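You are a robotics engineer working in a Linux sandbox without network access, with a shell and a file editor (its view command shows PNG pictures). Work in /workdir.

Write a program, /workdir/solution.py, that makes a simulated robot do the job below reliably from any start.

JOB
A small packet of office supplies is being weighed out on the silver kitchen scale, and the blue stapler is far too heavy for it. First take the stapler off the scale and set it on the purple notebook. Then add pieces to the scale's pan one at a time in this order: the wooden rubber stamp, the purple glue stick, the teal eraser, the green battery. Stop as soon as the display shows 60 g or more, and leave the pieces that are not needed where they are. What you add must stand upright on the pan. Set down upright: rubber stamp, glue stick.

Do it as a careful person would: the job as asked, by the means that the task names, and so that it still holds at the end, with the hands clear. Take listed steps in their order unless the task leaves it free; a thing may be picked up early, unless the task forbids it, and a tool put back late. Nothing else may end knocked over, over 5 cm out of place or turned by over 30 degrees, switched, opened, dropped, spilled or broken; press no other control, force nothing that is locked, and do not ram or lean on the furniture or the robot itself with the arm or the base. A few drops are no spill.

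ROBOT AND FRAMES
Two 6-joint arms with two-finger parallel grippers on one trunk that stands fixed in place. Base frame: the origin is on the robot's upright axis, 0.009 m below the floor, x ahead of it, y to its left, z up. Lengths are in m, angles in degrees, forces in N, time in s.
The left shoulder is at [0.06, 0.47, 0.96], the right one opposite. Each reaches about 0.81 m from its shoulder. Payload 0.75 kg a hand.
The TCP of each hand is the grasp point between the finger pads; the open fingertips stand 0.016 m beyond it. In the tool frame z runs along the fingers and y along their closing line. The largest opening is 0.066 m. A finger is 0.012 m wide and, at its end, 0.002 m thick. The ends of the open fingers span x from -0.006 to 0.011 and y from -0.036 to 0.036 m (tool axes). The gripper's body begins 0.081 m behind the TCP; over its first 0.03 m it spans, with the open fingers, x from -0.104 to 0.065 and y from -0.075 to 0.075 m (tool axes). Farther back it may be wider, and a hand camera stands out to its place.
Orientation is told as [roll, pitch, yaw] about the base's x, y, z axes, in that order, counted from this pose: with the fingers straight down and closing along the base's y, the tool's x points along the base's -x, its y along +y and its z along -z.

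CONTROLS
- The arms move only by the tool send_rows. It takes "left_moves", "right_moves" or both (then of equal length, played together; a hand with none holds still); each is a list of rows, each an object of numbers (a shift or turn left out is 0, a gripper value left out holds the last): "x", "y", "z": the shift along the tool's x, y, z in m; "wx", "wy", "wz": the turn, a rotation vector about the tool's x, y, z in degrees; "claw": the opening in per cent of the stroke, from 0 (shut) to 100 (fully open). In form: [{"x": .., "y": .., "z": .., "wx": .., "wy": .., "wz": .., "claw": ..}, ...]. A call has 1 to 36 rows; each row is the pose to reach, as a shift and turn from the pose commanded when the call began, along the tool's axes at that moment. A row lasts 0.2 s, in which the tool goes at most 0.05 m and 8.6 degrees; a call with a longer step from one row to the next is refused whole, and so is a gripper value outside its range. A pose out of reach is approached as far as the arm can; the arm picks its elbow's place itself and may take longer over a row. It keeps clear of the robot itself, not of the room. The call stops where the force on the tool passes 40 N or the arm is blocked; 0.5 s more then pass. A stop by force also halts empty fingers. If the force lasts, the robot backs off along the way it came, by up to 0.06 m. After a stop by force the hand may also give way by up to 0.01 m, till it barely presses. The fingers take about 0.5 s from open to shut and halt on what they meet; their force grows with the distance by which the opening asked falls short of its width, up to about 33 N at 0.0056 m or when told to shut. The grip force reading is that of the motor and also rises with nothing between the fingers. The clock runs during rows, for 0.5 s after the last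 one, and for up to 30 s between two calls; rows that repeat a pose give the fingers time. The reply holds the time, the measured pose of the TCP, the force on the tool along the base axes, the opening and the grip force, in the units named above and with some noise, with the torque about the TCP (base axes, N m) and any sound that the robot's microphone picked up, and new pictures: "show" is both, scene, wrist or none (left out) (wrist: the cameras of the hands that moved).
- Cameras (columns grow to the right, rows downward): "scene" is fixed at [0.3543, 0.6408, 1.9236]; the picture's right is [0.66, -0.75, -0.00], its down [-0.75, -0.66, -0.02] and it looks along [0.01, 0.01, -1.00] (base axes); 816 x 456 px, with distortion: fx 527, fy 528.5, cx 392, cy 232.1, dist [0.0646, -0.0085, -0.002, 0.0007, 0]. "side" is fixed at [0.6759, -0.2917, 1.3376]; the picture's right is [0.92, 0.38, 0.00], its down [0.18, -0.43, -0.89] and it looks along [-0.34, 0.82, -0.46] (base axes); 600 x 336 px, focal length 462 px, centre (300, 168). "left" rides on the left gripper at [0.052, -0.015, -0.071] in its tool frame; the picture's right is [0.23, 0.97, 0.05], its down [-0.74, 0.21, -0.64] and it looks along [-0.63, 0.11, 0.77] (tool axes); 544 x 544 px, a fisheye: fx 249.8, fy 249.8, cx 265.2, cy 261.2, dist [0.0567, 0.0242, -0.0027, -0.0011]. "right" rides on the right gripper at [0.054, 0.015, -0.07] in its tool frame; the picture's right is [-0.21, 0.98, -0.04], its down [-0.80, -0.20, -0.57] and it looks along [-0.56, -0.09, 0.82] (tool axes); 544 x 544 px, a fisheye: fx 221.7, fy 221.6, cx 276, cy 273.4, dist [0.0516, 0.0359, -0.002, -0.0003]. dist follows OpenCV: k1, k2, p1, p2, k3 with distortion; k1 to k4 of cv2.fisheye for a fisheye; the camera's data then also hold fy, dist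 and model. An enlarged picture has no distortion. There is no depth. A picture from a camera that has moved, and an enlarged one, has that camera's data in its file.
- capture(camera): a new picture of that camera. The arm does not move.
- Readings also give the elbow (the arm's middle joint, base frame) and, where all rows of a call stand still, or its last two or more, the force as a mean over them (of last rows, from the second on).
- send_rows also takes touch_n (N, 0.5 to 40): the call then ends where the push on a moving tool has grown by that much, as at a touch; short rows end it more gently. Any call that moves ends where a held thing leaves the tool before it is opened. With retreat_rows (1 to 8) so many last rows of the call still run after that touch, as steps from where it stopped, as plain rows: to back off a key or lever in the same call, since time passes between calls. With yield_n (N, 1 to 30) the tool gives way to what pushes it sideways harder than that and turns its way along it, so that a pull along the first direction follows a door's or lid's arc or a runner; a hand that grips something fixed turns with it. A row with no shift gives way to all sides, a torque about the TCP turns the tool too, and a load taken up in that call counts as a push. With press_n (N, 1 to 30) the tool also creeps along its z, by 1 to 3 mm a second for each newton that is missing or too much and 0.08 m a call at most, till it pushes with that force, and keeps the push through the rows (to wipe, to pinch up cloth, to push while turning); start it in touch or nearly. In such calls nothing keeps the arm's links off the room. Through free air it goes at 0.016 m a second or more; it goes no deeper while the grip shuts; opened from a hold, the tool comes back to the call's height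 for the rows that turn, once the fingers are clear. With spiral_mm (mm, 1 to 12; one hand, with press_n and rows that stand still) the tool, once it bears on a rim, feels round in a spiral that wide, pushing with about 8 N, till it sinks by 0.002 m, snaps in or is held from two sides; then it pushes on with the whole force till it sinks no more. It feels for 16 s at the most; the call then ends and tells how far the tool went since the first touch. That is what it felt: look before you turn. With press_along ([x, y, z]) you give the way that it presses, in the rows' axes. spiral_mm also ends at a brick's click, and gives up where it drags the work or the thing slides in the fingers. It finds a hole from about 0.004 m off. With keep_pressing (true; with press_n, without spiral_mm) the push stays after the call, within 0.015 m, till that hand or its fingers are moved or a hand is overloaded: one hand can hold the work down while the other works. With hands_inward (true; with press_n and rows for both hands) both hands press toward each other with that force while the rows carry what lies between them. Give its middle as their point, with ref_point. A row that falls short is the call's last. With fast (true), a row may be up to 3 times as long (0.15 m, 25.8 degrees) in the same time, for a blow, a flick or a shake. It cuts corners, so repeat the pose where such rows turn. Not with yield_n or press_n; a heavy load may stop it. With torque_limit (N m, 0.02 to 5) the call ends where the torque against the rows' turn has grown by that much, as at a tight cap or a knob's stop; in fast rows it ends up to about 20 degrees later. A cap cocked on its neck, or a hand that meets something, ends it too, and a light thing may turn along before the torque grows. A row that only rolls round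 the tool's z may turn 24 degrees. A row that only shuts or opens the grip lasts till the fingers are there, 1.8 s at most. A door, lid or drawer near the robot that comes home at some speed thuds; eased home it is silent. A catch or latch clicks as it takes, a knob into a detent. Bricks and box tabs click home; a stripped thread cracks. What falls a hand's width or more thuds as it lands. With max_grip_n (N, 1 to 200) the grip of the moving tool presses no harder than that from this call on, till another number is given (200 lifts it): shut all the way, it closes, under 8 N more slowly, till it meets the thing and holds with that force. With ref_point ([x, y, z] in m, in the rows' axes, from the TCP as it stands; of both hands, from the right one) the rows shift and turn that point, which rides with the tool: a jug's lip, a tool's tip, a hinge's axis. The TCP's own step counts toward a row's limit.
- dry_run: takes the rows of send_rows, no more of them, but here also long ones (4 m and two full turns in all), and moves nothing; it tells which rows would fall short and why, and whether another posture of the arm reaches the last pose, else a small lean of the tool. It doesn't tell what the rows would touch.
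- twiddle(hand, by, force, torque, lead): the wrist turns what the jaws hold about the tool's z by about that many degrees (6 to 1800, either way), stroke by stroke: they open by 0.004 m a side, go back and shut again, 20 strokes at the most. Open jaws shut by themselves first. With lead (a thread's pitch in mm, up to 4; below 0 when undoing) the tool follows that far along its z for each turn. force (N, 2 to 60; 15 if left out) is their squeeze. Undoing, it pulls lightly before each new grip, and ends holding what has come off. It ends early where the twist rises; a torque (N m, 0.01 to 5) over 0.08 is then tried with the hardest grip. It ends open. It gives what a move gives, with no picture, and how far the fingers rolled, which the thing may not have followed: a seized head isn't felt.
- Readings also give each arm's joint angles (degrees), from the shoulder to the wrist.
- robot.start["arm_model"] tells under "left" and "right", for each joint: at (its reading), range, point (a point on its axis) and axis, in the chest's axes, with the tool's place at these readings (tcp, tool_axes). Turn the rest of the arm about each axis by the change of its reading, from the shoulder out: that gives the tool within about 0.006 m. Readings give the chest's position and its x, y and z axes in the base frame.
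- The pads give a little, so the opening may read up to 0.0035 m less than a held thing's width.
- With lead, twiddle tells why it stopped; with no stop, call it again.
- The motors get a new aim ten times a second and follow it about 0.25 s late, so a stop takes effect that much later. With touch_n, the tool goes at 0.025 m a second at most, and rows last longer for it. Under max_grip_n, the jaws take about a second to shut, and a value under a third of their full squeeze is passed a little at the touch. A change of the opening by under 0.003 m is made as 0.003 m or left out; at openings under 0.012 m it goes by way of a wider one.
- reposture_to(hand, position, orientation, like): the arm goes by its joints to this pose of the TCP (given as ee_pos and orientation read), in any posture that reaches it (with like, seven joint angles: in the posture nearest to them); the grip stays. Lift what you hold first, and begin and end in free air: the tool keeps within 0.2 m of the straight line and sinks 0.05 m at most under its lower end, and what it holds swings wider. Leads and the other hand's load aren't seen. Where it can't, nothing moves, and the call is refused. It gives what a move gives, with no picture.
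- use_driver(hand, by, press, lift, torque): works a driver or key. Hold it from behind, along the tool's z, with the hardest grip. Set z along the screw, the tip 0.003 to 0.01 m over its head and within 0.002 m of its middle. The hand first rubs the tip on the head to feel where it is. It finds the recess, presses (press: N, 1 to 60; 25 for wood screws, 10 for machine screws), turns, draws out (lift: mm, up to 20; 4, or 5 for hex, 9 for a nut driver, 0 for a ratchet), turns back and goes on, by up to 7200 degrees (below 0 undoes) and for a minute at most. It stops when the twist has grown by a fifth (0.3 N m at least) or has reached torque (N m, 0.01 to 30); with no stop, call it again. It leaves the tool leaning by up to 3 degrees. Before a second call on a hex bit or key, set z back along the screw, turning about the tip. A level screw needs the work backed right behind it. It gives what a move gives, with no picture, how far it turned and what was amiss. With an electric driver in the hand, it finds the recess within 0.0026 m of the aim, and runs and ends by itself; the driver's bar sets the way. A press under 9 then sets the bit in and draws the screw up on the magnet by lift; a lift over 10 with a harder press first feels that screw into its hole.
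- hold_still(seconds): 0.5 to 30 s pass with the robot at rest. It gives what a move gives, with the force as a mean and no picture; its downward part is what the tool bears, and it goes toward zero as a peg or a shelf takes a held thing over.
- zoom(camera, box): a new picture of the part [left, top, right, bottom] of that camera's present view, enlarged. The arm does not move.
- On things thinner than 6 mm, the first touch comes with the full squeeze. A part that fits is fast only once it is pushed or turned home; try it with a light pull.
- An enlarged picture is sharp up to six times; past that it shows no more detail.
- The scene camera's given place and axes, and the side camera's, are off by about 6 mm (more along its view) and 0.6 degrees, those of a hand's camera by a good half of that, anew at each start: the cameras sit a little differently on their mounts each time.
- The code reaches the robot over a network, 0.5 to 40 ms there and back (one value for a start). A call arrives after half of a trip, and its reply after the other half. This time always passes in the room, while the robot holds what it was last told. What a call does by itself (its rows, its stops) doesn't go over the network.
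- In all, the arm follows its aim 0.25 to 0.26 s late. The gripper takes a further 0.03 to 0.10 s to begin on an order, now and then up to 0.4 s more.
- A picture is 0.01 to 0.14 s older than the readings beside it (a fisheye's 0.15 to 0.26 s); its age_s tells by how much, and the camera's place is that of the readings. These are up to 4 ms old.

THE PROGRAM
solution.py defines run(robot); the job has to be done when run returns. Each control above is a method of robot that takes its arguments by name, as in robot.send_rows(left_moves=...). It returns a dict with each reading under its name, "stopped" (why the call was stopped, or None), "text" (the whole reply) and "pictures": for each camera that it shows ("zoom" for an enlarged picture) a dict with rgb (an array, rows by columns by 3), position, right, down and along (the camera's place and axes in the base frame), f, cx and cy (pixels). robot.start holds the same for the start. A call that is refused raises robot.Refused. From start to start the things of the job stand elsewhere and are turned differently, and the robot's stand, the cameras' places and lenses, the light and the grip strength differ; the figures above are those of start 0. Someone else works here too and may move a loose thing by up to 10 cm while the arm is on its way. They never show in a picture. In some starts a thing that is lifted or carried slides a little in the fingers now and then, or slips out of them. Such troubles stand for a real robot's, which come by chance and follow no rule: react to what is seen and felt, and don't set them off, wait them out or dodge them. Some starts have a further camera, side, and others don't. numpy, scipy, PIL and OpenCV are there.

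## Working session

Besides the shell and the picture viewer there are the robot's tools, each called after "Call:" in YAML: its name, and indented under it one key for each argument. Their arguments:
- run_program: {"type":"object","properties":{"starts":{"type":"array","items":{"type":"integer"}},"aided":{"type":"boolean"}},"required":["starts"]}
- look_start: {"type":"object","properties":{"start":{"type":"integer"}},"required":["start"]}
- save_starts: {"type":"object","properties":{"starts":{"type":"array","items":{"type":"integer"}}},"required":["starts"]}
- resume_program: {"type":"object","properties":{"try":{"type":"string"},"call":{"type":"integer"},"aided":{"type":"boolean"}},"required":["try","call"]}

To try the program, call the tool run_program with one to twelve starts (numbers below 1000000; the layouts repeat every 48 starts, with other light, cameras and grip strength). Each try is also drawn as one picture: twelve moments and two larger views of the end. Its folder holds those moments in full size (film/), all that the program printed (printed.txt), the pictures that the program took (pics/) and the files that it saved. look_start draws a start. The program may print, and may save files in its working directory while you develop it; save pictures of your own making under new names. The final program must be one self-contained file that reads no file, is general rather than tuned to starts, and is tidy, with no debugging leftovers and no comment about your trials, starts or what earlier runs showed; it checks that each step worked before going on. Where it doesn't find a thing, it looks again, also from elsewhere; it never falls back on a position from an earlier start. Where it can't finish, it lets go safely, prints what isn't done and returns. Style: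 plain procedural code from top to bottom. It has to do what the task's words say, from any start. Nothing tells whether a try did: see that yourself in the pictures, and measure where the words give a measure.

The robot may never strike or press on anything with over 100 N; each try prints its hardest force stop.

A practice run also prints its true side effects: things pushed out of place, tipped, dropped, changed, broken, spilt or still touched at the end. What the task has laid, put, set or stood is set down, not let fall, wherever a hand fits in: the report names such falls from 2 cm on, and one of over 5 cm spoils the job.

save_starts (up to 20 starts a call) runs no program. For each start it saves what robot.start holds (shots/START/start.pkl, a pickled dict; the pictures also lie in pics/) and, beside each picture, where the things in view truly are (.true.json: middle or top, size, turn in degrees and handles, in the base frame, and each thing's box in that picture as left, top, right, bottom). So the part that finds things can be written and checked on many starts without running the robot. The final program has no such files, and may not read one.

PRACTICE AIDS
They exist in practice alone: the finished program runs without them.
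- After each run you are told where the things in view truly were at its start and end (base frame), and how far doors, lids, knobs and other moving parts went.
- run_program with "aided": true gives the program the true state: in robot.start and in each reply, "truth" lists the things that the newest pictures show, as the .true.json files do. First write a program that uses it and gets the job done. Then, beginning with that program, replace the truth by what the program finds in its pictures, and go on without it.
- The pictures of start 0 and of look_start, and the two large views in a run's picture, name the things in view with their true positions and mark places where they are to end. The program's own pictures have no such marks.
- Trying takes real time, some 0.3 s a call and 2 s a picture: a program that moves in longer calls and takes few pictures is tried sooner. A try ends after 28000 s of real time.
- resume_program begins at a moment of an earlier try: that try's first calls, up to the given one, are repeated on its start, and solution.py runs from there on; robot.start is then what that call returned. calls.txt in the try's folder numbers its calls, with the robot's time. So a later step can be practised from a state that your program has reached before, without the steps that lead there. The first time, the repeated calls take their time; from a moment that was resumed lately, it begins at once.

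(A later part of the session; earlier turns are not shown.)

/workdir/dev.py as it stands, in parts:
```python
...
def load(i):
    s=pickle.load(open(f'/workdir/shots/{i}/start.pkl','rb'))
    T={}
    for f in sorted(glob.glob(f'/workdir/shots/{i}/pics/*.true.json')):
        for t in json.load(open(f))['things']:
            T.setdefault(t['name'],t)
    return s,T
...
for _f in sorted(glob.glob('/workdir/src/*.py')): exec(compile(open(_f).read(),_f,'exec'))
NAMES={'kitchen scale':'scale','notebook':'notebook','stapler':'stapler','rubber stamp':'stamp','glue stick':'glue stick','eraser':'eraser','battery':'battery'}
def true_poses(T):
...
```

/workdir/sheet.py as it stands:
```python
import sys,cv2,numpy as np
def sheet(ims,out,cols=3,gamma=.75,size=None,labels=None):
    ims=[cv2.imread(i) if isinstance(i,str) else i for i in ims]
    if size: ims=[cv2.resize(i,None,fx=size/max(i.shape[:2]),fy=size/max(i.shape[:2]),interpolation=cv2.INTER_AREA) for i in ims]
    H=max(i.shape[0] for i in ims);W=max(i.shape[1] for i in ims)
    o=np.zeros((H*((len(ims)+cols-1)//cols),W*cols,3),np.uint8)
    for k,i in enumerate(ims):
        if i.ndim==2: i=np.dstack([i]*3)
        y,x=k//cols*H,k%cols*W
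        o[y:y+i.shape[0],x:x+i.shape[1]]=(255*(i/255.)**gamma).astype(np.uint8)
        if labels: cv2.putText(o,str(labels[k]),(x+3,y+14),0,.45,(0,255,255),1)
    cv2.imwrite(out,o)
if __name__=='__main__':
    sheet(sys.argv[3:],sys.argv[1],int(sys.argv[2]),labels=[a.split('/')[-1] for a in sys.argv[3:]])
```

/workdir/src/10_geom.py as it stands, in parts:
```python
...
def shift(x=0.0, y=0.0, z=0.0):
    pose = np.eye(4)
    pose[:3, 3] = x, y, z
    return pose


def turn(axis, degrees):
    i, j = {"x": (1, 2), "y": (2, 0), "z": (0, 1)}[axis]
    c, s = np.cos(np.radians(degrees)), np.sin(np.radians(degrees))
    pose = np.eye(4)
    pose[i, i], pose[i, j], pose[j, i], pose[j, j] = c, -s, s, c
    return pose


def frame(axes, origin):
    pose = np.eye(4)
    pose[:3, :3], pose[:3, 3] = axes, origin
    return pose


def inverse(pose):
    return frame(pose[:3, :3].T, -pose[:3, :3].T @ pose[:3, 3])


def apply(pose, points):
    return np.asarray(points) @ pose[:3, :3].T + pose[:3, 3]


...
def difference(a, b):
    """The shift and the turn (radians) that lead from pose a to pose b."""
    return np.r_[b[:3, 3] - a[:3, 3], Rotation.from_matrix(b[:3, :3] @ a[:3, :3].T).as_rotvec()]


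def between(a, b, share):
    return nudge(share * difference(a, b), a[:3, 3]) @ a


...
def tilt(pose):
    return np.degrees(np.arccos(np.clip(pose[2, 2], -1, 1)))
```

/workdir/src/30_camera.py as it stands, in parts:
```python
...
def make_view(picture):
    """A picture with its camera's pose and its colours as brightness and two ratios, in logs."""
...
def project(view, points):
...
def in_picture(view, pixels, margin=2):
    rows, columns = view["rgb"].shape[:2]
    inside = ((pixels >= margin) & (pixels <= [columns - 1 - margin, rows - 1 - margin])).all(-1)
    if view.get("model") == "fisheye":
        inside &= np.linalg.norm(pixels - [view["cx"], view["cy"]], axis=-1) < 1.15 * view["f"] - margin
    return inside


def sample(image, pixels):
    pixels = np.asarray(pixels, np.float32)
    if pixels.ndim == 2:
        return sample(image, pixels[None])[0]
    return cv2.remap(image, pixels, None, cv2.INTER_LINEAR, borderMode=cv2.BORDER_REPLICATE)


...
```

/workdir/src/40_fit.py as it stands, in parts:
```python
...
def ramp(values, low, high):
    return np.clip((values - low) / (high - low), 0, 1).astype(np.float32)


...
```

View /workdir/tmp/a.png

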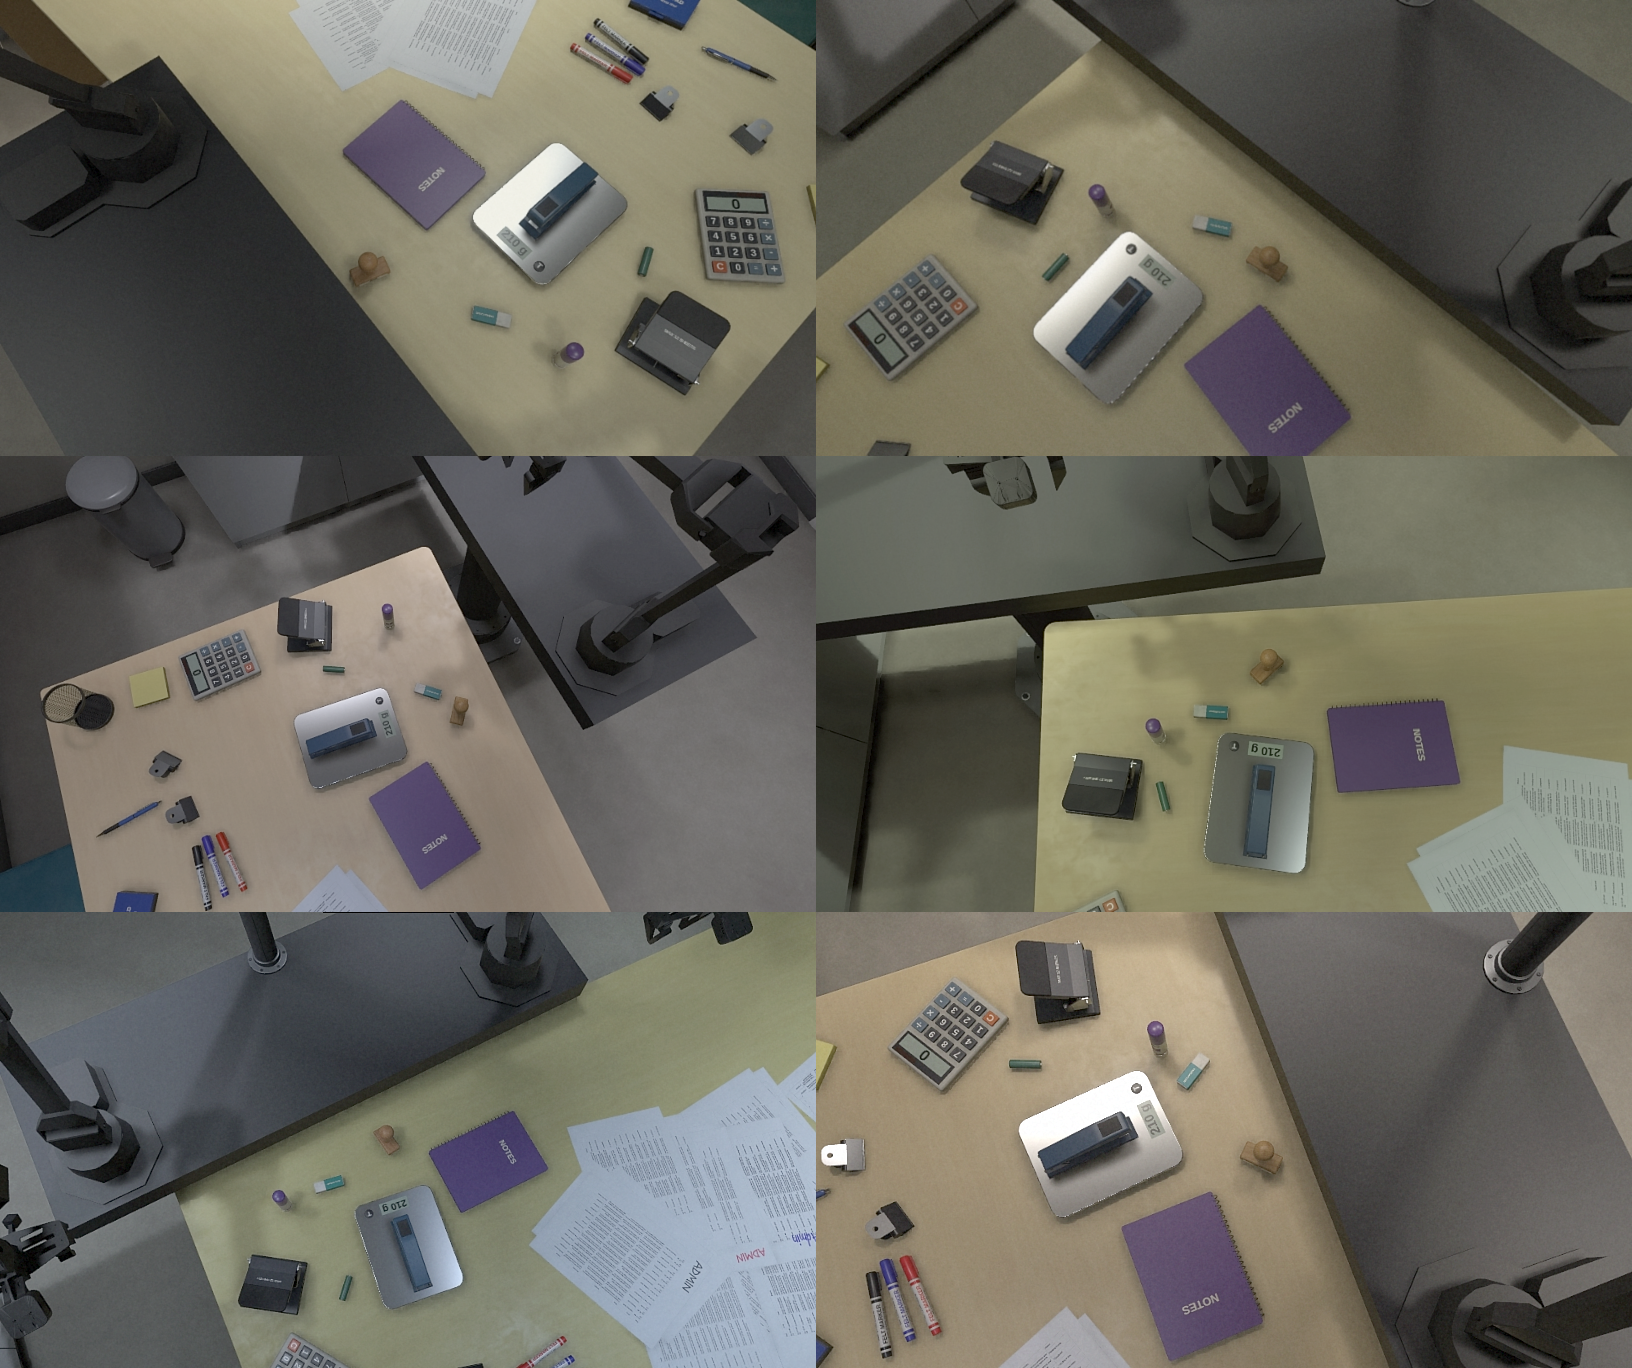

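```bash
cd /workdir && python - <<'E'
from dev import *
# beam edges: score gradient along candidate lines x,z over many starts
xs=np.arange(.12,.22,.002); zs=np.arange(.74,.92,.003)
A=np.zeros((len(xs),len(zs)))
ys=np.linspace(-.3,.3,40)
for i in range(60):
    s,T=load(i); v=make_view(s['pictures']['scene'])
    L=cv2.GaussianBlur(v['colours'][...,0],(0,0),2.5)
    P=np.stack(np.meshgrid(xs,zs,ys,indexing='ij'),-1)[...,[0,2,1]].reshape(-1,40,3)
    u=project(v,P-[.004,0,0]); w=project(v,P+[.004,0,0]); ok=in_picture(v,u)
    g=(sample(L,w)-sample(L,u))*ok
    A+=g.sum(1).reshape(A.shape)
for f in (np.argmax,np.argmin):
    i,j=np.unravel_index(f(A),A.shape); print(xs[i],zs[j],A[i,j])
ims=[]
for i in (1,2,7,8):
    s,T=load(i)
    for c in ('scene','side'):
      if c in s['pictures']:
        v=make_view(s['pictures'][c]); im=np.ascontiguousarray(v['rgb'][...,::-1])
        for z,col in ((.833,(0,255,255)),(.793,(0,0,255))):
            for u in project(v,np.array([(.17,y,z) for y in np.linspace(-.58,.58,59)])): cv2.circle(im,tuple(u.astype(int).tolist()),1,col,-1)
        ims.append(im)
sheet(ims[:6],'tmp/a.png',2,gamma=.55)
E
```

```text
0.18800000000000006 0.794 419.98450922966003
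0.14600000000000002 0.758 -143.89920353889465
```

View /workdir/tmp/a.png

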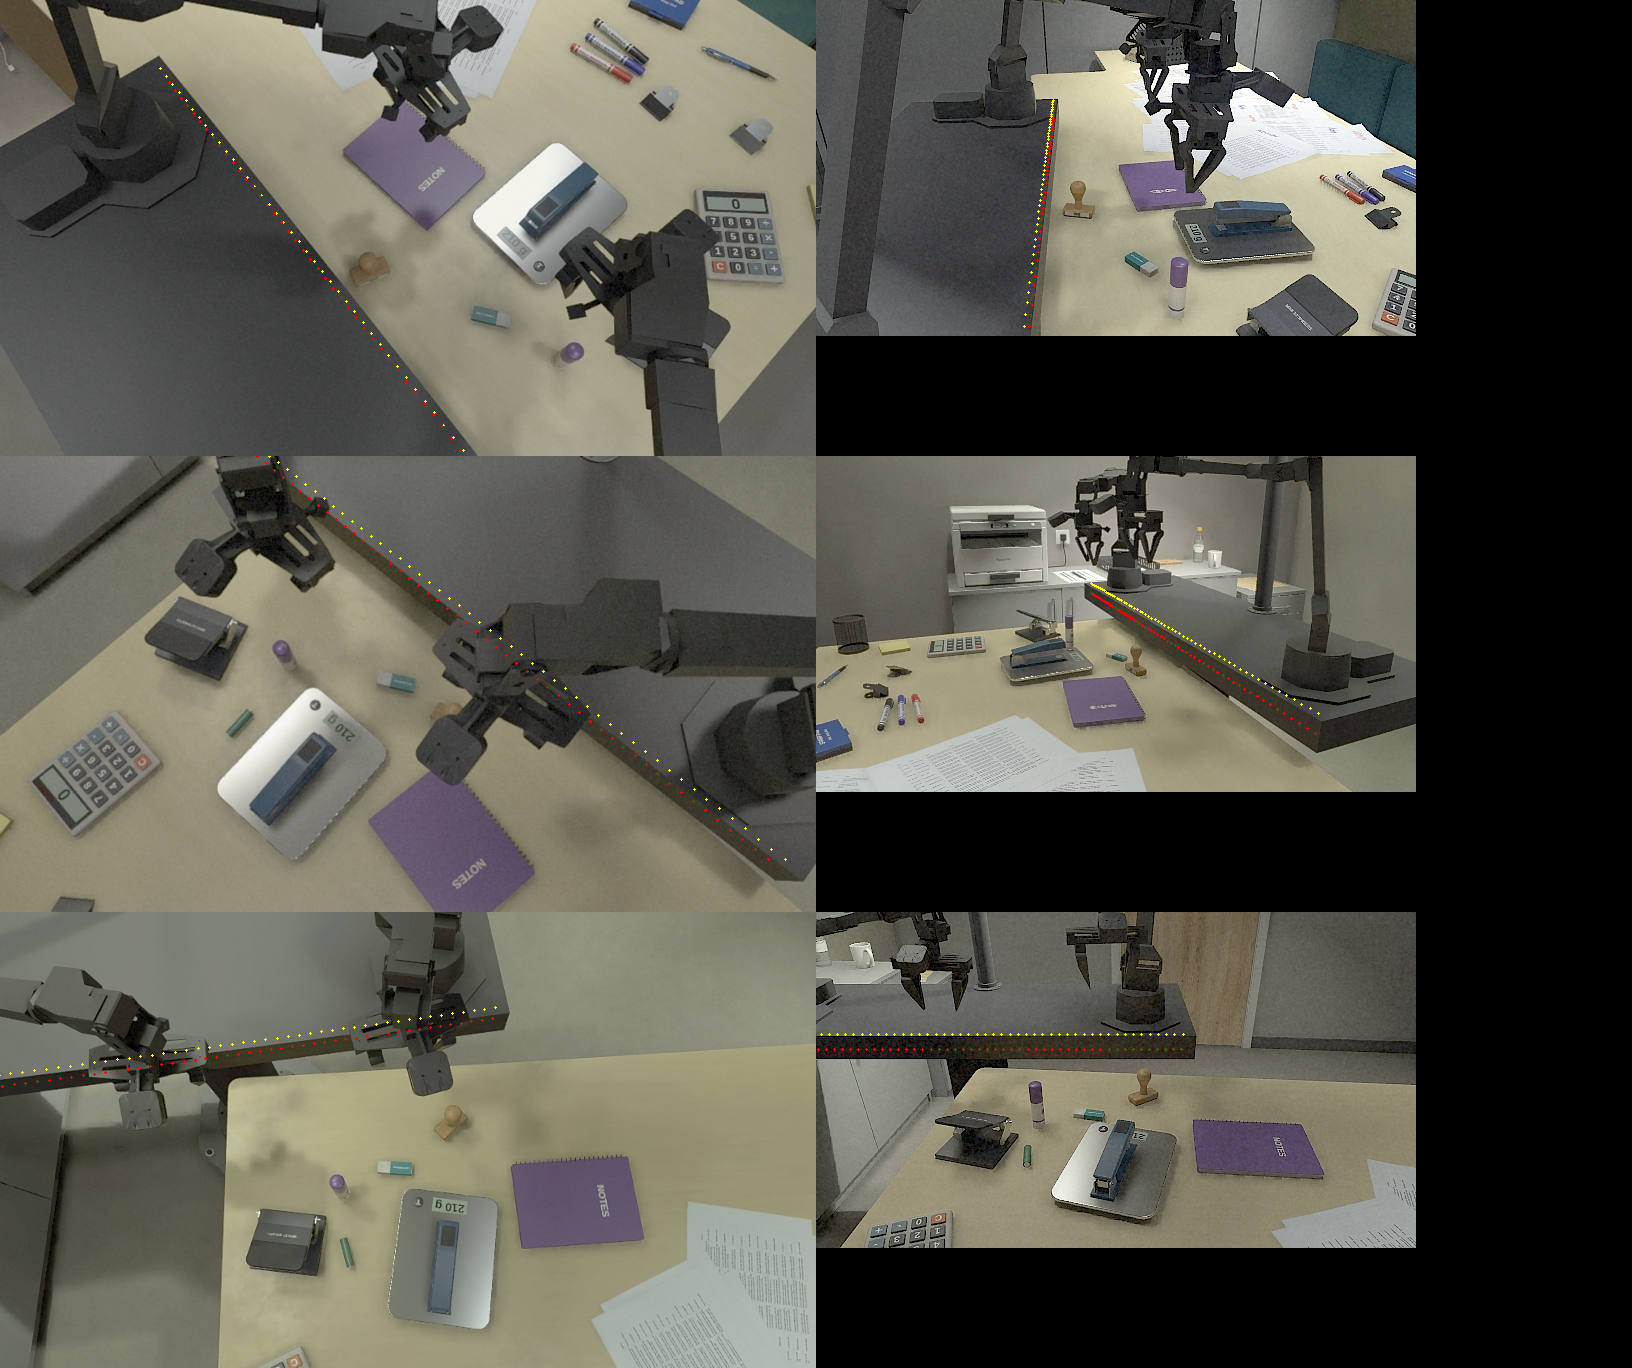

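```bash
cd /workdir && cat > src/50_arm.py <<'E'
# ---------------------------------------------------------------- arms

SHOULDERS = {"left": np.array([0.06, 0.47, 0.96]), "right": np.array([0.06, -0.47, 0.96])}
UPPER_ARM, FOREARM, WRIST_TO_TCP = 0.3059, 0.30, 0.20
FULL_OPENING = 0.066
ROW_KEYS = ("x", "y", "z", "wx", "wy", "wz")


def hand_pose(point, yaw=0.0, lean=0.0):
    """The tool at a point, its fingers leaning from straight down toward the direction yaw."""
    return shift(*point) @ turn("z", yaw) @ turn("y", 180 - lean)


def wrist_of(hand, poses):
    return poses[..., :3, 3] - WRIST_TO_TCP * poses[..., :3, 2] - SHOULDERS[hand]


def joints_for(hand, poses):
    """Waist, shoulder, elbow and the three wrist angles (degrees) for one tool pose or many."""
    wrist = wrist_of(hand, poses)
    x, y, z = np.moveaxis(wrist, -1, 0)
    elbow = np.arccos(np.clip(((wrist ** 2).sum(-1) - UPPER_ARM ** 2 - FOREARM ** 2) / (2 * UPPER_ARM * FOREARM), -1, 1))
    waist = np.arctan2(y, x)
    shoulder = np.arctan2(np.hypot(x, y), z) - np.arctan2(FOREARM * np.sin(elbow), UPPER_ARM + FOREARM * np.cos(elbow))
    forearm = Rotation.from_euler("ZY", np.stack([waist, shoulder + elbow], -1)).as_matrix()
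    rest = np.swapaxes(forearm, -1, -2) @ poses[..., :3, :3]
    return np.degrees(np.stack([waist, shoulder, elbow, np.arctan2(rest[..., 1, 2], rest[..., 0, 2]),
                                np.arccos(np.clip(rest[..., 2, 2], -1, 1)),
                                np.arctan2(rest[..., 2, 1], -rest[..., 2, 0])], -1))


def pose_for(hand, joints):
    return (shift(*SHOULDERS[hand]) @ turn("z", joints[0]) @ turn("y", joints[1]) @ shift(z=UPPER_ARM)
            @ turn("y", joints[2]) @ shift(z=FOREARM) @ turn("z", joints[3]) @ turn("y", joints[4])
            @ turn("z", joints[5]) @ shift(z=WRIST_TO_TCP))


def lag(joints, sense, load):
    """How far each soft joint trails its aim (degrees), from weight and from friction against its last motion."""
    lever = (UPPER_ARM * np.sin(np.radians(joints[1])) + FOREARM * np.sin(np.radians(joints[1] + joints[2]))) / 0.6
    weight = np.array([0, -lever * (1.85 + 2.8 * load), -0.27, 0, 0, 0])
    friction = np.array([0.15, lever * (1.4 + 2.1 * load), 0.47, 0.13, 0.28, 0.19])
    return weight + 0.85 * friction * sense


def note(job, reply):
    """Keeps the readings of a reply."""
    for hand in SHOULDERS:
        if hand + "_ee_pos" in reply:
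            axes = Rotation.from_euler("xyz", reply[hand + "_orientation"], degrees=True).as_matrix()
            job[hand]["pose"] = frame(axes, reply[hand + "_ee_pos"]) @ turn("y", 180)
            job[hand]["opening"] = reply[hand + "_opening"]


def send(job, hand, aims, claw=None, **options):
    """Sends a hand through commanded poses. Tells whether it got through without a stop."""
    arm, steps = job[hand], []
    for before, aim in zip([arm["aim"]] + aims, aims):
        gap = difference(before, aim)
        count = int(max(np.linalg.norm(gap[:3]) / 0.045, np.degrees(np.linalg.norm(gap[3:])) / 7)) + 1
        steps += [between(before, aim, (index + 1) / count) for index in range(count)]
    while steps:
        rows = []
        for aim in steps[:36]:
            gap = difference(np.eye(4), inverse(arm["aim"]) @ aim)
            if np.linalg.norm(gap[3:]) > 1.6:
                break
            rows.append(dict(zip(ROW_KEYS, np.r_[gap[:3], np.degrees(gap[3:])].tolist())))
            if claw is not None:
                rows[-1]["claw"] = claw
        reply = job["robot"].send_rows(**{hand + "_moves": rows}, **options)
        note(job, reply)
        if reply["stopped"]:
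            arm.update(aim=arm["pose"], sense=np.array([0, 1, 0.6, 0, 0, 0]))
            return False
        arm["aim"], steps = steps[len(rows) - 1], steps[len(rows):]
    return True


def glide(job, hand, goals, step=0.02):
    """Moves the tool, as its motors read it, in straight lines through the goals, leading each joint by its lag."""
    arm, aims = job[hand], []
    joints = joints_for(hand, arm["pose"])
    lead = joints_for(hand, arm["aim"]) - joints - lag(joints, arm["sense"], arm["load"])
    for before, goal in zip([arm["pose"]] + goals, goals):
        gap = difference(before, goal)
        count = int(max(np.linalg.norm(gap[:3]), 0.2 * np.linalg.norm(gap[3:])) / step) + 1
        for index in range(count):
            wanted = joints_for(hand, between(before, goal, (index + 1) / count))
            arm["sense"] = np.clip(arm["sense"] + (wanted - joints) / 0.06, -1, 1)
            aims.append(pose_for(hand, wanted + lag(wanted, arm["sense"], arm["load"]) + lead))
            joints = wanted
    return send(job, hand, aims + aims[-1:])


def move(job, hand, goals, step=0.02, tolerance=0.002):
    """Glides through the goals and corrects what is left at the last one. Tells whether it got there."""
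    for _ in range(4):
        if not glide(job, hand, goals, step):
            return False
        gap = difference(job[hand]["pose"], goals[-1])
        if np.linalg.norm(gap[:3]) < tolerance and np.linalg.norm(gap[3:]) < 8 * tolerance:
            break
        goals = goals[-1:]
    return np.linalg.norm(gap[:3]) < tolerance + 0.004


E
cat > tmp/reach.py <<'E'
from dev import *
# min wrist reach for stapler grasp per arm
for i in range(48):
    s,T=load(i); P=true_poses(T)
    if 'stapler' not in P: print(i,'none'); continue
    out=[]
    for h in SHOULDERS:
        for y in (0,-.02):
            out.append(min(np.linalg.norm(wrist_of(h,P['stapler']@hand_pose((0,y,.04),0,l))) for l in range(0,46,5)))
    nb=P.get('notebook',np.eye(4))
    print(i,np.array(out),P['stapler'][:2,3],T['stapler']['yaw'],nb[:2,3], '<<<' if out[0]>.575 else '')
E
python tmp/reach.py 2>&1 | tail -3; PYTHONPATH=. python tmp/reach.py
```

```text
45 [0.597 0.579 0.634 0.623] [ 0.51  -0.027] -101.0 [0.447 0.204] <<<
46 [0.543 0.525 0.685 0.673] [0.513 0.042] -93.0 [0.374 0.258] 
47 [0.549 0.536 0.645 0.629] [ 0.515 -0.014] -78.0 [0.401 0.212] Traceback (most recent call last):
  File "/workdir/tmp/reach.py", line 1, in <module>
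    from dev import *
  File "/workdir/dev.py", line 9, in <module>
    import cv2
ModuleNotFoundError: No module named 'cv2'
```

```bash
cd /workdir && echo $PYTHONPATH; python tmp/reach.py
```

```text
0 [0.576 0.556 1.351 1.333] [0.546 0.789] -48.0 [0.324 0.921] <<<
1 [0.585 0.57  0.675 0.659] [ 0.549 -0.007] -86.0 [0.414 0.208] <<<
2 [0.57  0.554 0.654 0.64 ] [ 0.52  -0.008] -90.0 [0.442 0.232] 
3 [0.589 0.573 0.668 0.653] [ 0.543 -0.011] -89.0 [0.435 0.211] <<<
4 [0.609 0.589 1.038 1.029] [0.659 0.376] -98.0 [0.581 0.613] <<<
5 [0.516 0.499 0.751 0.737] [0.536 0.108] -86.0 [0.406 0.321] 
6 [0.645 0.626 0.68  0.668] [ 0.571 -0.024] -101.0 [0.495 0.213] <<<
7 [0.547 0.527 1.035 1.03 ] [0.601 0.411] -106.0 [0.524 0.662] 
8 [0.598 0.58  0.642 0.631] [ 0.519 -0.024] -99.0 [0.421 0.216] <<<
9 [0.67  0.653 0.691 0.676] [ 0.607 -0.05 ] -92.0 [0.515 0.172] <<<
10 [0.509 0.494 0.667 0.653] [0.491 0.037] -84.0 [0.405 0.272] 
11 [0.561 0.543 0.676 0.664] [0.518 0.024] -95.0 [0.406 0.253] 
12 [0.565 0.553 0.639 0.622] [ 0.52 -0.03] -80.0 [0.427 0.18 ] 
13 [0.557 0.537 1.041 1.034] [0.611 0.411] -102.0 [0.535 0.64 ] 
14 [0.567 0.549 0.665 0.653] [0.512 0.015] -98.0 [0.424 0.243] 
15 [0.654 0.636 0.601 0.588] [ 0.526 -0.095] -102.0 [0.438 0.14 ] <<<
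16 [0.464 0.455 0.8   0.781] [0.56  0.153] -54.0 [0.336 0.249] 
17 [0.546 0.528 0.671 0.66 ] [0.501 0.034] -97.0 [0.382 0.257] 
18 [0.629 0.613 0.589 0.576] [ 0.508 -0.091] -98.0 [0.443 0.158] <<<
19 [0.589 0.572 0.682 0.668] [0.549 0.004] -91.0 [0.426 0.211] <<<
20 [0.519 0.503 0.66  0.647] [0.489 0.029] -88.0 [0.389 0.286] 
21 [0.578 0.561 0.592 0.582] [ 0.471 -0.046] -101.0 [0.389 0.193] <<<
22 [0.607 0.588 0.692 0.683] [0.539 0.026] -108.0 [0.441 0.27 ] <<<
23 [0.609 0.59  0.653 0.644] [ 0.521 -0.009] -107.0 [0.452 0.237] <<<
24 [0.566 0.553 0.643 0.627] [ 0.521 -0.025] -82.0 [0.447 0.221] 
25 [0.532 0.517 0.688 0.672] [0.526 0.035] -80.0 [0.416 0.253] 
26 [0.56  0.548 0.624 0.607] [ 0.509 -0.039] -78.0 [0.404 0.176] 
27 [0.63  0.613 0.699 0.685] [ 0.581 -0.007] -95.0 [0.457 0.224] <<<
28 [0.646 0.63  0.66  0.645] [ 0.573 -0.057] -92.0 [0.459 0.19 ] <<<
29 [0.706 0.694 0.633 0.614] [ 0.603 -0.15 ] -79.0 [0.534 0.078] <<<
30 [0.632 0.619 0.597 0.581] [ 0.529 -0.103] -87.0 [0.448 0.138] <<<
31 [0.513 0.498 0.739 0.723] [0.541 0.088] -78.0 [0.408 0.298] 
32 [0.574 0.557 0.64  0.628] [ 0.501 -0.009] -99.0 [0.394 0.232] 
33 [0.615 0.597 0.64  0.628] [ 0.53  -0.038] -99.0 [0.433 0.195] <<<
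34 [0.697 0.678 0.615 0.605] [ 0.55  -0.101] -111.0 [0.464 0.155] <<<
35 [0.598 0.581 0.631 0.618] [ 0.516 -0.036] -97.0 [0.412 0.191] <<<
36 [0.558 0.538 1.083 1.072] [0.617 0.457] -87.0 [0.518 0.705] 
37 [0.539 0.524 0.685 0.67 ] [0.524 0.032] -84.0 [0.397 0.257] 
38 [0.591 0.578 0.598 0.583] [ 0.504 -0.072] -86.0 [0.43  0.147] <<<
39 [0.584 0.57  0.651 0.635] [ 0.535 -0.028] -85.0 [0.47 0.21] <<<
40 [0.549 0.531 0.687 0.675] [0.512 0.044] -97.0 [0.403 0.267] 
41 [0.51  0.495 0.691 0.677] [0.508 0.054] -82.0 [0.369 0.277] 
42 [0.576 0.556 0.674 0.666] [0.506 0.033] -108.0 [0.42 0.27] <<<
43 [0.563 0.548 0.631 0.616] [ 0.507 -0.028] -85.0 [0.437 0.202] 
44 [0.599 0.582 0.596 0.584] [ 0.494 -0.064] -97.0 [0.382 0.197] <<<
45 [0.597 0.579 0.634 0.623] [ 0.51  -0.027] -101.0 [0.447 0.204] <<<
46 [0.543 0.525 0.685 0.673] [0.513 0.042] -93.0 [0.374 0.258] 
47 [0.549 0.536 0.645 0.629] [ 0.515 -0.014] -78.0 [0.401 0.212] 
```

```bash
cd /workdir && cat > tmp/reach.py <<'E'
from dev import *
for i in range(48):
    s,T=load(i); P=true_poses(T)
    out=[]
    for h in SHOULDERS:
        for y,L,m in ((0,45,0),(-.015,45,0),(-.015,58,0),(-.015,58,15)):
            out.append(min(np.linalg.norm(wrist_of(h,P['stapler']@hand_pose((0,y,.043),90+k,L))) for k in (-m,m)))
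    nb=P.get('notebook',np.eye(4))
    if out[0]>.54: print(i,np.array(out),P['stapler'][:2,3],T['stapler']['yaw'],'nb R %.3f'%np.linalg.norm((nb[:3,3]-SHOULDERS['right'])[:2]), '<<<' if out[1]>.575 else '')
E
python tmp/reach.py
```

```text
1 [0.599 0.591 0.579 0.544 0.571 0.562 0.546 0.516] [ 0.549 -0.007] -86.0 nb R 0.764 <<<
2 [0.574 0.566 0.553 0.519 0.561 0.553 0.539 0.506] [ 0.52  -0.008] -90.0 nb R 0.800 
3 [0.592 0.584 0.571 0.537 0.57  0.561 0.547 0.515] [ 0.543 -0.011] -89.0 nb R 0.777 <<<
6 [0.597 0.586 0.567 0.542 0.602 0.595 0.585 0.548] [ 0.571 -0.024] -101.0 nb R 0.810 <<<
8 [0.57  0.56  0.542 0.513 0.567 0.56  0.551 0.513] [ 0.519 -0.024] -99.0 nb R 0.775 
9 [0.656 0.646 0.631 0.6   0.588 0.578 0.562 0.532] [ 0.607 -0.05 ] -92.0 nb R 0.787 <<<
12 [0.615 0.61  0.602 0.562 0.525 0.514 0.495 0.469] [ 0.52 -0.03] -80.0 nb R 0.747 <<<
15 [0.628 0.618 0.6   0.571 0.52  0.514 0.504 0.466] [ 0.526 -0.095] -102.0 nb R 0.718 <<<
16 [0.556 0.554 0.554 0.511 0.664 0.649 0.625 0.617] [0.56  0.153] -54.0 nb R 0.771 
18 [0.623 0.614 0.599 0.567 0.504 0.497 0.485 0.449] [ 0.508 -0.091] -98.0 nb R 0.736 <<<
19 [0.58  0.57  0.556 0.524 0.59  0.581 0.568 0.535] [0.549 0.004] -91.0 nb R 0.774 
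21 [0.56  0.55  0.535 0.504 0.527 0.522 0.515 0.475] [ 0.471 -0.046] -101.0 nb R 0.740 
23 [0.546 0.534 0.514 0.492 0.599 0.595 0.591 0.549] [ 0.521 -0.009] -107.0 nb R 0.808 
24 [0.607 0.601 0.592 0.553 0.533 0.522 0.505 0.477] [ 0.521 -0.025] -82.0 nb R 0.792 <<<
25 [0.564 0.558 0.549 0.511 0.581 0.571 0.554 0.526] [0.526 0.035] -80.0 nb R 0.806 
26 [0.622 0.617 0.611 0.57  0.508 0.496 0.478 0.453] [ 0.509 -0.039] -78.0 nb R 0.732 <<<
27 [0.6   0.59  0.573 0.545 0.609 0.6   0.587 0.553] [ 0.581 -0.007] -95.0 nb R 0.800 <<<
28 [0.641 0.632 0.618 0.586 0.56  0.55  0.535 0.504] [ 0.573 -0.057] -92.0 nb R 0.771 <<<
29 [0.763 0.758 0.749 0.71  0.499 0.486 0.462 0.449] [ 0.603 -0.15 ] -79.0 nb R 0.725 <<<
30 [0.667 0.66  0.65  0.612 0.487 0.476 0.459 0.432] [ 0.529 -0.103] -87.0 nb R 0.721 <<<
32 [0.547 0.537 0.521 0.492 0.569 0.564 0.556 0.517] [ 0.501 -0.009] -99.0 nb R 0.778 
33 [0.588 0.577 0.561 0.532 0.562 0.555 0.545 0.508] [ 0.53  -0.038] -99.0 nb R 0.762 <<<
34 [0.632 0.619 0.598 0.578 0.552 0.547 0.54  0.5  ] [ 0.55  -0.101] -111.0 nb R 0.744 <<<
35 [0.582 0.573 0.558 0.527 0.551 0.544 0.534 0.497] [ 0.516 -0.036] -97.0 nb R 0.749 
37 [0.557 0.549 0.539 0.502 0.585 0.576 0.561 0.53 ] [0.524 0.032] -84.0 nb R 0.802 
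38 [0.63  0.623 0.614 0.576 0.492 0.483 0.467 0.437] [ 0.504 -0.072] -86.0 nb R 0.719 <<<
39 [0.61  0.603 0.592 0.555 0.544 0.534 0.517 0.488] [ 0.535 -0.028] -85.0 nb R 0.794 <<<
43 [0.595 0.589 0.579 0.541 0.528 0.518 0.502 0.471] [ 0.507 -0.028] -85.0 nb R 0.770 <<<
44 [0.594 0.586 0.571 0.538 0.515 0.508 0.498 0.461] [ 0.494 -0.064] -97.0 nb R 0.741 <<<
45 [0.564 0.553 0.536 0.508 0.564 0.558 0.55  0.511] [ 0.51  -0.027] -101.0 nb R 0.777 
47 [0.603 0.599 0.592 0.552 0.532 0.52  0.503 0.477] [ 0.515 -0.014] -78.0 nb R 0.763 <<<
```

```bash
cd /workdir && python - <<'E'
import re
p='src/50_arm.py'; s=open(p).read()
s=s.replace('''    lead = joints_for(hand, arm["aim"]) - joints - lag(joints, arm["sense"], arm["load"])
''','''    expected = joints + lag(joints, arm["sense"], arm["load"])
    lead = (joints_for(hand, arm["aim"]) - expected) * [1, 1, 1, 0, 0, 0]
    twist = inverse(pose_for(hand, expected + lead)) @ arm["aim"]
''').replace('''arm["load"]) + lead))''','''arm["load"]) + lead) @ twist)''')
s=s.replace('''    forearm = Rotation.from_euler("ZY", np.stack([waist, shoulder + elbow], -1)).as_matrix()
''','''    forearm = (Rotation.from_rotvec(np.multiply.outer(waist, UP))
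               * Rotation.from_rotvec(np.multiply.outer(shoulder + elbow, [0, 1, 0]))).as_matrix()
''')
open(p,'w').write(s)
E
cat > src/70_plan.py <<'E'
# ---------------------------------------------------------------- planning

CELL = 0.005
PLAN_CORNER = np.array([-0.1, -1.35])
PLAN_SIZE = np.array([220, 540])
PAN = shift(y=0.018, z=0.018)
PAN_HALF = np.array([0.073, 0.070])
COVER = shift(z=0.013)
COVER_HALF = np.array([0.074, 0.105])
PAD = shift(x=-0.003)
HOPELESS = 30.0

# Points on the open hand in the tool's axes (mm), each with the room that it needs below it.
HAND_POINTS = np.array(
    [(x, y, 15, 1) for x in (-1, 9) for y in (-35, -17, 17, 35)]
    + [(x, y, -25, 5) for x in (-17, 17) for y in (-49, -25, 25, 49)]
    + [(x, y, -60, 10) for x in (-30, 26) for y in (-58, 58)]
    + [(62, y, -62, 12) for y in (-22, 0, 22)]
    + [(x, y, -81, 12) for x in (-70, -35, 0, 35, 65) for y in (-75, -50, -25, 0, 25, 50, 75)]
    + [(x, y, z, 12) for x in (-104, 65) for y in (-40, -13, 13, 40) for z in (-85, -111, -135)]
    + [(x, y, z, 12) for x in (-50, 50) for y in (-30, 0, 30) for z in (-160, -190, -220)]) / 1000


def grasps_of(name):
    """The tool's poses on a thing with their costs, and the turns of the thing that look alike to the fingers."""
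    if name == "stapler":
        return [(hand_pose((0, -0.0003 * lean, 0.042), 90 + askew, lean) @ PAD, abs(askew) / 8)
                for lean in (0, 15, 25, 35, 43, 50, 56) for askew in (-14, -7, 0, 7, 14)], (0, 180)
    if name == "eraser":
        return [(hand_pose((-0.0002 * lean, 0, 0.019 - 0.00005 * lean), 0, lean) @ PAD, 0)
                for lean in (0, 15, 25, 35, 42)], (0, 180)
    height = {"stamp": 0.058, "glue stick": 0.066, "battery": 0.042}[name]
    return [(hand_pose((0, 0, height), 0, lean) @ shift(z=-back) @ PAD, 60 * back)
            for lean in range(-130, 140, 10) for back in (0.003, 0.011)], range(0, 360, 15)


def cells_of(points):
    return np.clip(np.rint((points[..., :2] - PLAN_CORNER) / CELL), 0, PLAN_SIZE - 1).astype(np.int32)


def height_maps(job, without):
    """The top of whatever stands at each place but for one thing, widened by a tight and by a generous margin."""
    heights = job["clutter"] + job["level"]
    (left, low), (right, high) = cells_of(np.array([[-0.1, -0.61], [0.185, 0.61]]))
    heights[left:right, low:high] = 0.835
    for name, pose in job["things"].items():
        for piece in SHAPES[name] if name != without else ():
            points, covered = apply(pose, piece["points"]), np.zeros(heights.shape, np.uint8)
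            cv2.fillConvexPoly(covered, cv2.convexHull(cells_of(points)[:, ::-1].copy()), 1)
            heights = np.maximum(heights, covered * points[:, 2].max())
    return [cv2.dilate(heights, cv2.getStructuringElement(cv2.MORPH_ELLIPSE, (size, size))) for size in (5, 11)]


def overlap(heights, poses, points):
    """How far the points, riding on each pose, reach below the tops of things."""
    places = points[:, :3] @ np.swapaxes(poses[:, :3, :3], 1, 2) + poses[:, None, :3, 3]
    cells = cells_of(places)
    return (heights[cells[..., 0], cells[..., 1]] + points[:, 3] - places[..., 2]).max(1)


def crowding(maps, poses, points):
    return sum(weight * ramp(overlap(heights, poses, points), 0, 0.012) for heights, weight in zip(maps, (12, 2)))


def body_points(name, room):
    """Points spread through a thing's box, in the form of HAND_POINTS."""
    corners = np.vstack([piece["points"] for piece in SHAPES[name]])
    sides = [np.linspace(low, high, int((high - low) / 0.025) + 2) for low, high in zip(corners.min(0), corners.max(0))]
    return np.stack(np.meshgrid(*sides, room), -1).reshape(-1, 4)


def awkwardness(job, maps, hand, poses):
    """The cost of tool poses: for stretch, for joints near their ends, and for lack of room round the hand."""
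    costs = np.full(len(poses), np.inf)
    wrists = wrist_of(hand, poses)
    reach = np.linalg.norm(wrists, axis=1)
    able = (reach < 0.58) & (np.hypot(*wrists[:, :2].T) > 0.15) & (poses[:, 2, 2] < -0.3) & (np.abs(poses[:, 2, 1]) < 0.14)
    if able.any():
        poses, reach, joints = poses[able], reach[able], np.abs(joints_for(hand, poses[able]))
        lean = np.degrees(np.arccos(np.clip(-poses[:, 2, 2], -1, 1)))
        costs[able] = (np.interp(reach, (0.17, 0.25, 0.48, 0.54, 0.56, 0.58), (3, 0, 0, 0.6, 1.5, 5))
                       + np.interp(lean, (0, 30, 45, 60, 72), (0, 0.15, 0.4, 1.2, 3))
                       + np.interp(joints[:, 3], (0, 100, 150, 170), (0, 0.3, 1.5, 99))
                       + np.interp(joints[:, 4], (5, 12, 22, 105, 118, 124), (99, 2, 0, 0, 2, 99))
                       + np.interp(joints[:, 5], (0, 150, 172), (0, 0.4, 99))
                       + crowding(maps, poses, HAND_POINTS)
                       + 99 * (overlap(np.full(PLAN_SIZE, job["level"]), poses, HAND_POINTS) > 0.004))
    return costs


def placings(job, maps, name, support):
    """Poses for a thing on the notebook, the scale's pan or the desk, with their costs."""
    now = job["things"][name]
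    rests = [np.eye(4)]
    if support == "desk":
        spots = [shift(now[0, 3] + x, now[1, 3] + y, job["level"])
                 for x in np.arange(-0.33, 0.1, 0.03) for y in np.arange(-0.3, 0.31, 0.03)]
        if tilt(now) > 45:
            rests.append(shift(-now[0, 3], -now[1, 3], -level_under(job, name, now)) @ now)
    else:
        top = job["things"][support] @ (PAN if support == "scale" else COVER)
        spots = [top @ shift(x, y) for x in np.linspace(-0.045, 0.045, 7) for y in np.linspace(-0.045, 0.045, 7)]
    turns = np.array([turn("z", yaw) @ rest for rest in rests for yaw in range(0, 360, 15)])
    poses = (np.array(spots)[:, None] @ turns).reshape(-1, 4, 4)
    points = body_points(name, -0.002)
    if name == "stamp":
        points = np.vstack([points @ turn("z", yaw) for yaw in (0, 45, 90, 135)])
    cells = cells_of(np.linspace(now[:3, 3], poses[:, :3, 3], 30))
    costs = (3 * crowding(maps, poses, points) + 2 * np.linalg.norm(poses[:, :3, 3] - now[:3, 3], axis=1)
             + 20 * np.maximum(maps[1][cells[..., 0], cells[..., 1]].max(0) - job["level"] - 0.02, 0))
    if support != "desk":
        local = inverse(top) @ poses
        extent = np.abs(points[:, :3] @ np.swapaxes(local[:, :2, :3], 1, 2) + local[:, None, :2, 3]).max(1)
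        if support == "scale":
            costs += np.interp((extent - PAN_HALF).max(1), (-0.025, -0.012, -0.005, 0), (0, 0.3, 1, 99))
            eye, display = job["eye"], apply(job["things"]["scale"], SHAPES["scale"][1]["middle"])
            sight = display + np.linspace(0, points[:, 2].max(), 5)[:, None] * (eye - display) / (eye - display)[2]
            costs += 3 * (np.linalg.norm(poses[:, None, :2, 3] - sight[:, :2], axis=2).min(1) < 0.04)
        else:
            costs += 12 * np.hypot(*local[:, :2, 3].T) + np.interp((extent - COVER_HALF).max(1), (-0.012, 0.004, 0.02), (0, 1, 10))
    return poses[costs < 10], costs[costs < 10]


def plan(job, name, support):
    """The best hand, grasp and goal for the tool; by way of the desk where no one grasp serves both ends."""
    maps = height_maps(job, name)
    grasps, alike = grasps_of(name)
    starts = np.array([job["things"][name] @ turn("z", yaw) for yaw in alike])
    goals, goal_costs = placings(job, maps, name, support)
    if not len(goals):
        return None
    ways, best = [], {"cost": HOPELESS}
    for hand in SHOULDERS:
        for grasp, extra in grasps:
            taking = awkwardness(job, maps, hand, starts @ grasp) + extra
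            setting = awkwardness(job, maps, hand, goals @ grasp) + goal_costs
            take = starts[taking.argmin()] @ grasp
            if min(taking.min(), setting.min()) < HOPELESS:
                ways.append((hand, grasp, take, taking.min(), setting.min() + extra))
            total = taking.min() + setting + np.abs(joints_for(hand, goals @ grasp) - joints_for(hand, take))[:, 3] ** 2 / 8000
            if total.min() < best["cost"]:
                best = {"cost": total.min(), "hand": hand, "take": take, "put": goals[total.argmin()] @ grasp, "on": support}
    if best["cost"] > 5:
        stops, stop_costs = placings(job, maps, name, "desk")
        halts = [awkwardness(job, maps, hand, stops @ grasp) for hand, grasp, *_ in ways]
        onward = np.min([halt + way[4] for halt, way in zip(halts, ways)], 0, initial=np.inf)
        for halt, (hand, grasp, take, taking, _) in zip(halts, ways):
            total = 3 + taking + halt + stop_costs + onward
            if total.min(initial=np.inf) < best["cost"]:
                best = {"cost": total.min(), "hand": hand, "take": take, "put": stops[total.argmin()] @ grasp, "on": "desk"}
    return best if best["cost"] < HOPELESS else None


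E
cat > tmp/plantest.py <<'E'
from dev import *
import time
def level_under(job,name,now): return job['level']
import dev; dev.level_under=level_under
for i in range(48):
    s,T=load(i); P=true_poses(T)
    job={'things':P,'level':P['scale'][2,3],'clutter':np.zeros(PLAN_SIZE),'eye':s['pictures']['scene']['position']}
    if 'hole punch' in T:
        c=cells_of(np.array(T['hole punch']['centre'])); cv2.circle(job['clutter'],(int(c[1]),int(c[0])),14,.085,-1)
    out=[];t=time.time()
    for n,sup in (('stapler','notebook'),('stamp','scale'),('glue stick','scale')):
        if n not in P or sup not in P: out.append('?'); continue
        for k in range(3):
            b=plan(job,n,sup)
            if b is None: out.append('NONE'); break
            P[n]=b['put']@inverse(b['take'])@P[n]; G=inverse(P[n])@b['put']
            r=[np.linalg.norm(wrist_of(b['hand'],b[k])) for k in('take','put')]
            out.append('%s %s>%s c%.1f l%.0f %s r%.2f/%.2f %s'%(n[:5],b['hand'][0],b['on'][:2],b['cost'],180-tilt(b['take']),'a%.0f'%np.degrees(np.arcsin(G[1,1])) if n=='stapler' else '',*r,(apply(inverse(P[sup]),P[n][:3,3])[:2]*1000).round().astype(int)))
            if b['on']==sup: break
    print(i,' | '.join(out),'%.0fs'%(time.time()-t))
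E
python tmp/plantest.py
```

```text
0 stapl l>no c1.3 l25 a-0 r0.49/0.46 [0 0] | stamp l>sc c1.5 l10  r0.26/0.54 [-15   3] | glue  l>sc c1.9 l10  r0.47/0.54 [ 45 -27] 1s
1 stapl l>no c5.9 l50 a14 r0.56/0.47 [0 0] | stamp l>sc c2.8 l40  r0.48/0.53 [-15   3] | glue  r>sc c2.5 l20  r0.35/0.55 [ 45 -27] 1s
2 stapl l>no c4.4 l43 a7 r0.56/0.47 [0 0] | stamp r>sc c2.1 l30  r0.53/0.53 [15  3] | glue  r>sc c3.8 l40  r0.48/0.54 [45 63] 1s
3 stapl l>no c5.6 l50 a14 r0.55/0.45 [0 0] | stamp r>sc c4.9 l30  r0.50/0.55 [15  3] | glue  l>sc c4.6 l50  r0.55/0.49 [-45 -27] 1s
4 stapl l>no c1.6 l25 a0 r0.52/0.49 [0 0] | stamp l>sc c1.7 l30  r0.45/0.49 [0 3] | glue  l>sc c3.2 l30  r0.40/0.56 [30 63] 1s
5 stapl l>no c2.0 l25 a0 r0.54/0.38 [0 0] | stamp l>sc c1.6 l30  r0.45/0.48 [-15   3] | glue  l>sc c2.2 l30  r0.50/0.52 [ 45 -27] 1s
6 stapl l>no c5.9 l50 a14 r0.56/0.48 [0 0] | stamp r>sc c2.9 l40  r0.50/0.53 [15  3] | glue  r>sc c9.3 l60  r0.43/0.56 [-30  48] 2s
7 stapl l>no c1.1 l15 a0 r0.49/0.46 [0 0] | stamp l>sc c1.1 l10  r0.26/0.50 [15  3] | glue  l>sc c2.1 l20  r0.38/0.53 [15 63] 1s
8 stapl l>no c4.0 l50 a-0 r0.55/0.48 [0 0] | stamp r>sc c1.5 l30  r0.46/0.52 [15  3] | glue  r>sc c6.0 l40  r0.47/0.55 [-45  18] 1s
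9 stapl r>de c10.7 l50 a-7 r0.56/0.50 [-125 -126] | stapl l>no c1.1 l25 a-0 r0.48/0.46 [0 0] | stamp r>sc c2.9 l40  r0.47/0.54 [15  3] | glue  r>sc c9.1 l60  r0.48/0.56 [ 0 63] 3s
10 stapl l>no c2.5 l35 a0 r0.54/0.42 [0 0] | stamp l>sc c1.8 l30  r0.48/0.50 [-15   3] | glue  r>sc c2.0 l20  r0.41/0.54 [ 45 -27] 1s
11 stapl l>no c2.6 l43 a-0 r0.53/0.46 [0 0] | stamp l>sc c1.8 l30  r0.41/0.52 [-15   3] | glue  r>sc c2.2 l30  r0.41/0.53 [ 45 -12] 1s
12 stapl r>no c6.0 l43 a0 r0.52/0.57 [-15 -30] | stamp r>sc c1.5 l30  r0.45/0.52 [15  3] | glue  r>sc c4.6 l30  r0.42/0.56 [45 63] 1s
13 stapl l>no c1.1 l15 a-0 r0.50/0.46 [0 0] | stamp l>sc c1.0 l20  r0.32/0.48 [15  3] | glue  l>sc c2.5 l20  r0.43/0.54 [ 0 63] 1s
14 stapl l>no c2.6 l43 a0 r0.53/0.47 [0 0] | stamp l>sc c1.8 l30  r0.40/0.52 [-15   3] | glue  r>sc c3.1 l40  r0.46/0.53 [45 63] 1sTraceback (most recent call last):
  File "/workdir/tmp/plantest.py", line 7, in <module>
    job={'things':P,'level':P['scale'][2,3],'clutter':np.zeros(PLAN_SIZE),'eye':s['pictures']['scene']['position']}
                            ~^^^^^^^^^
KeyError: 'scale'
```

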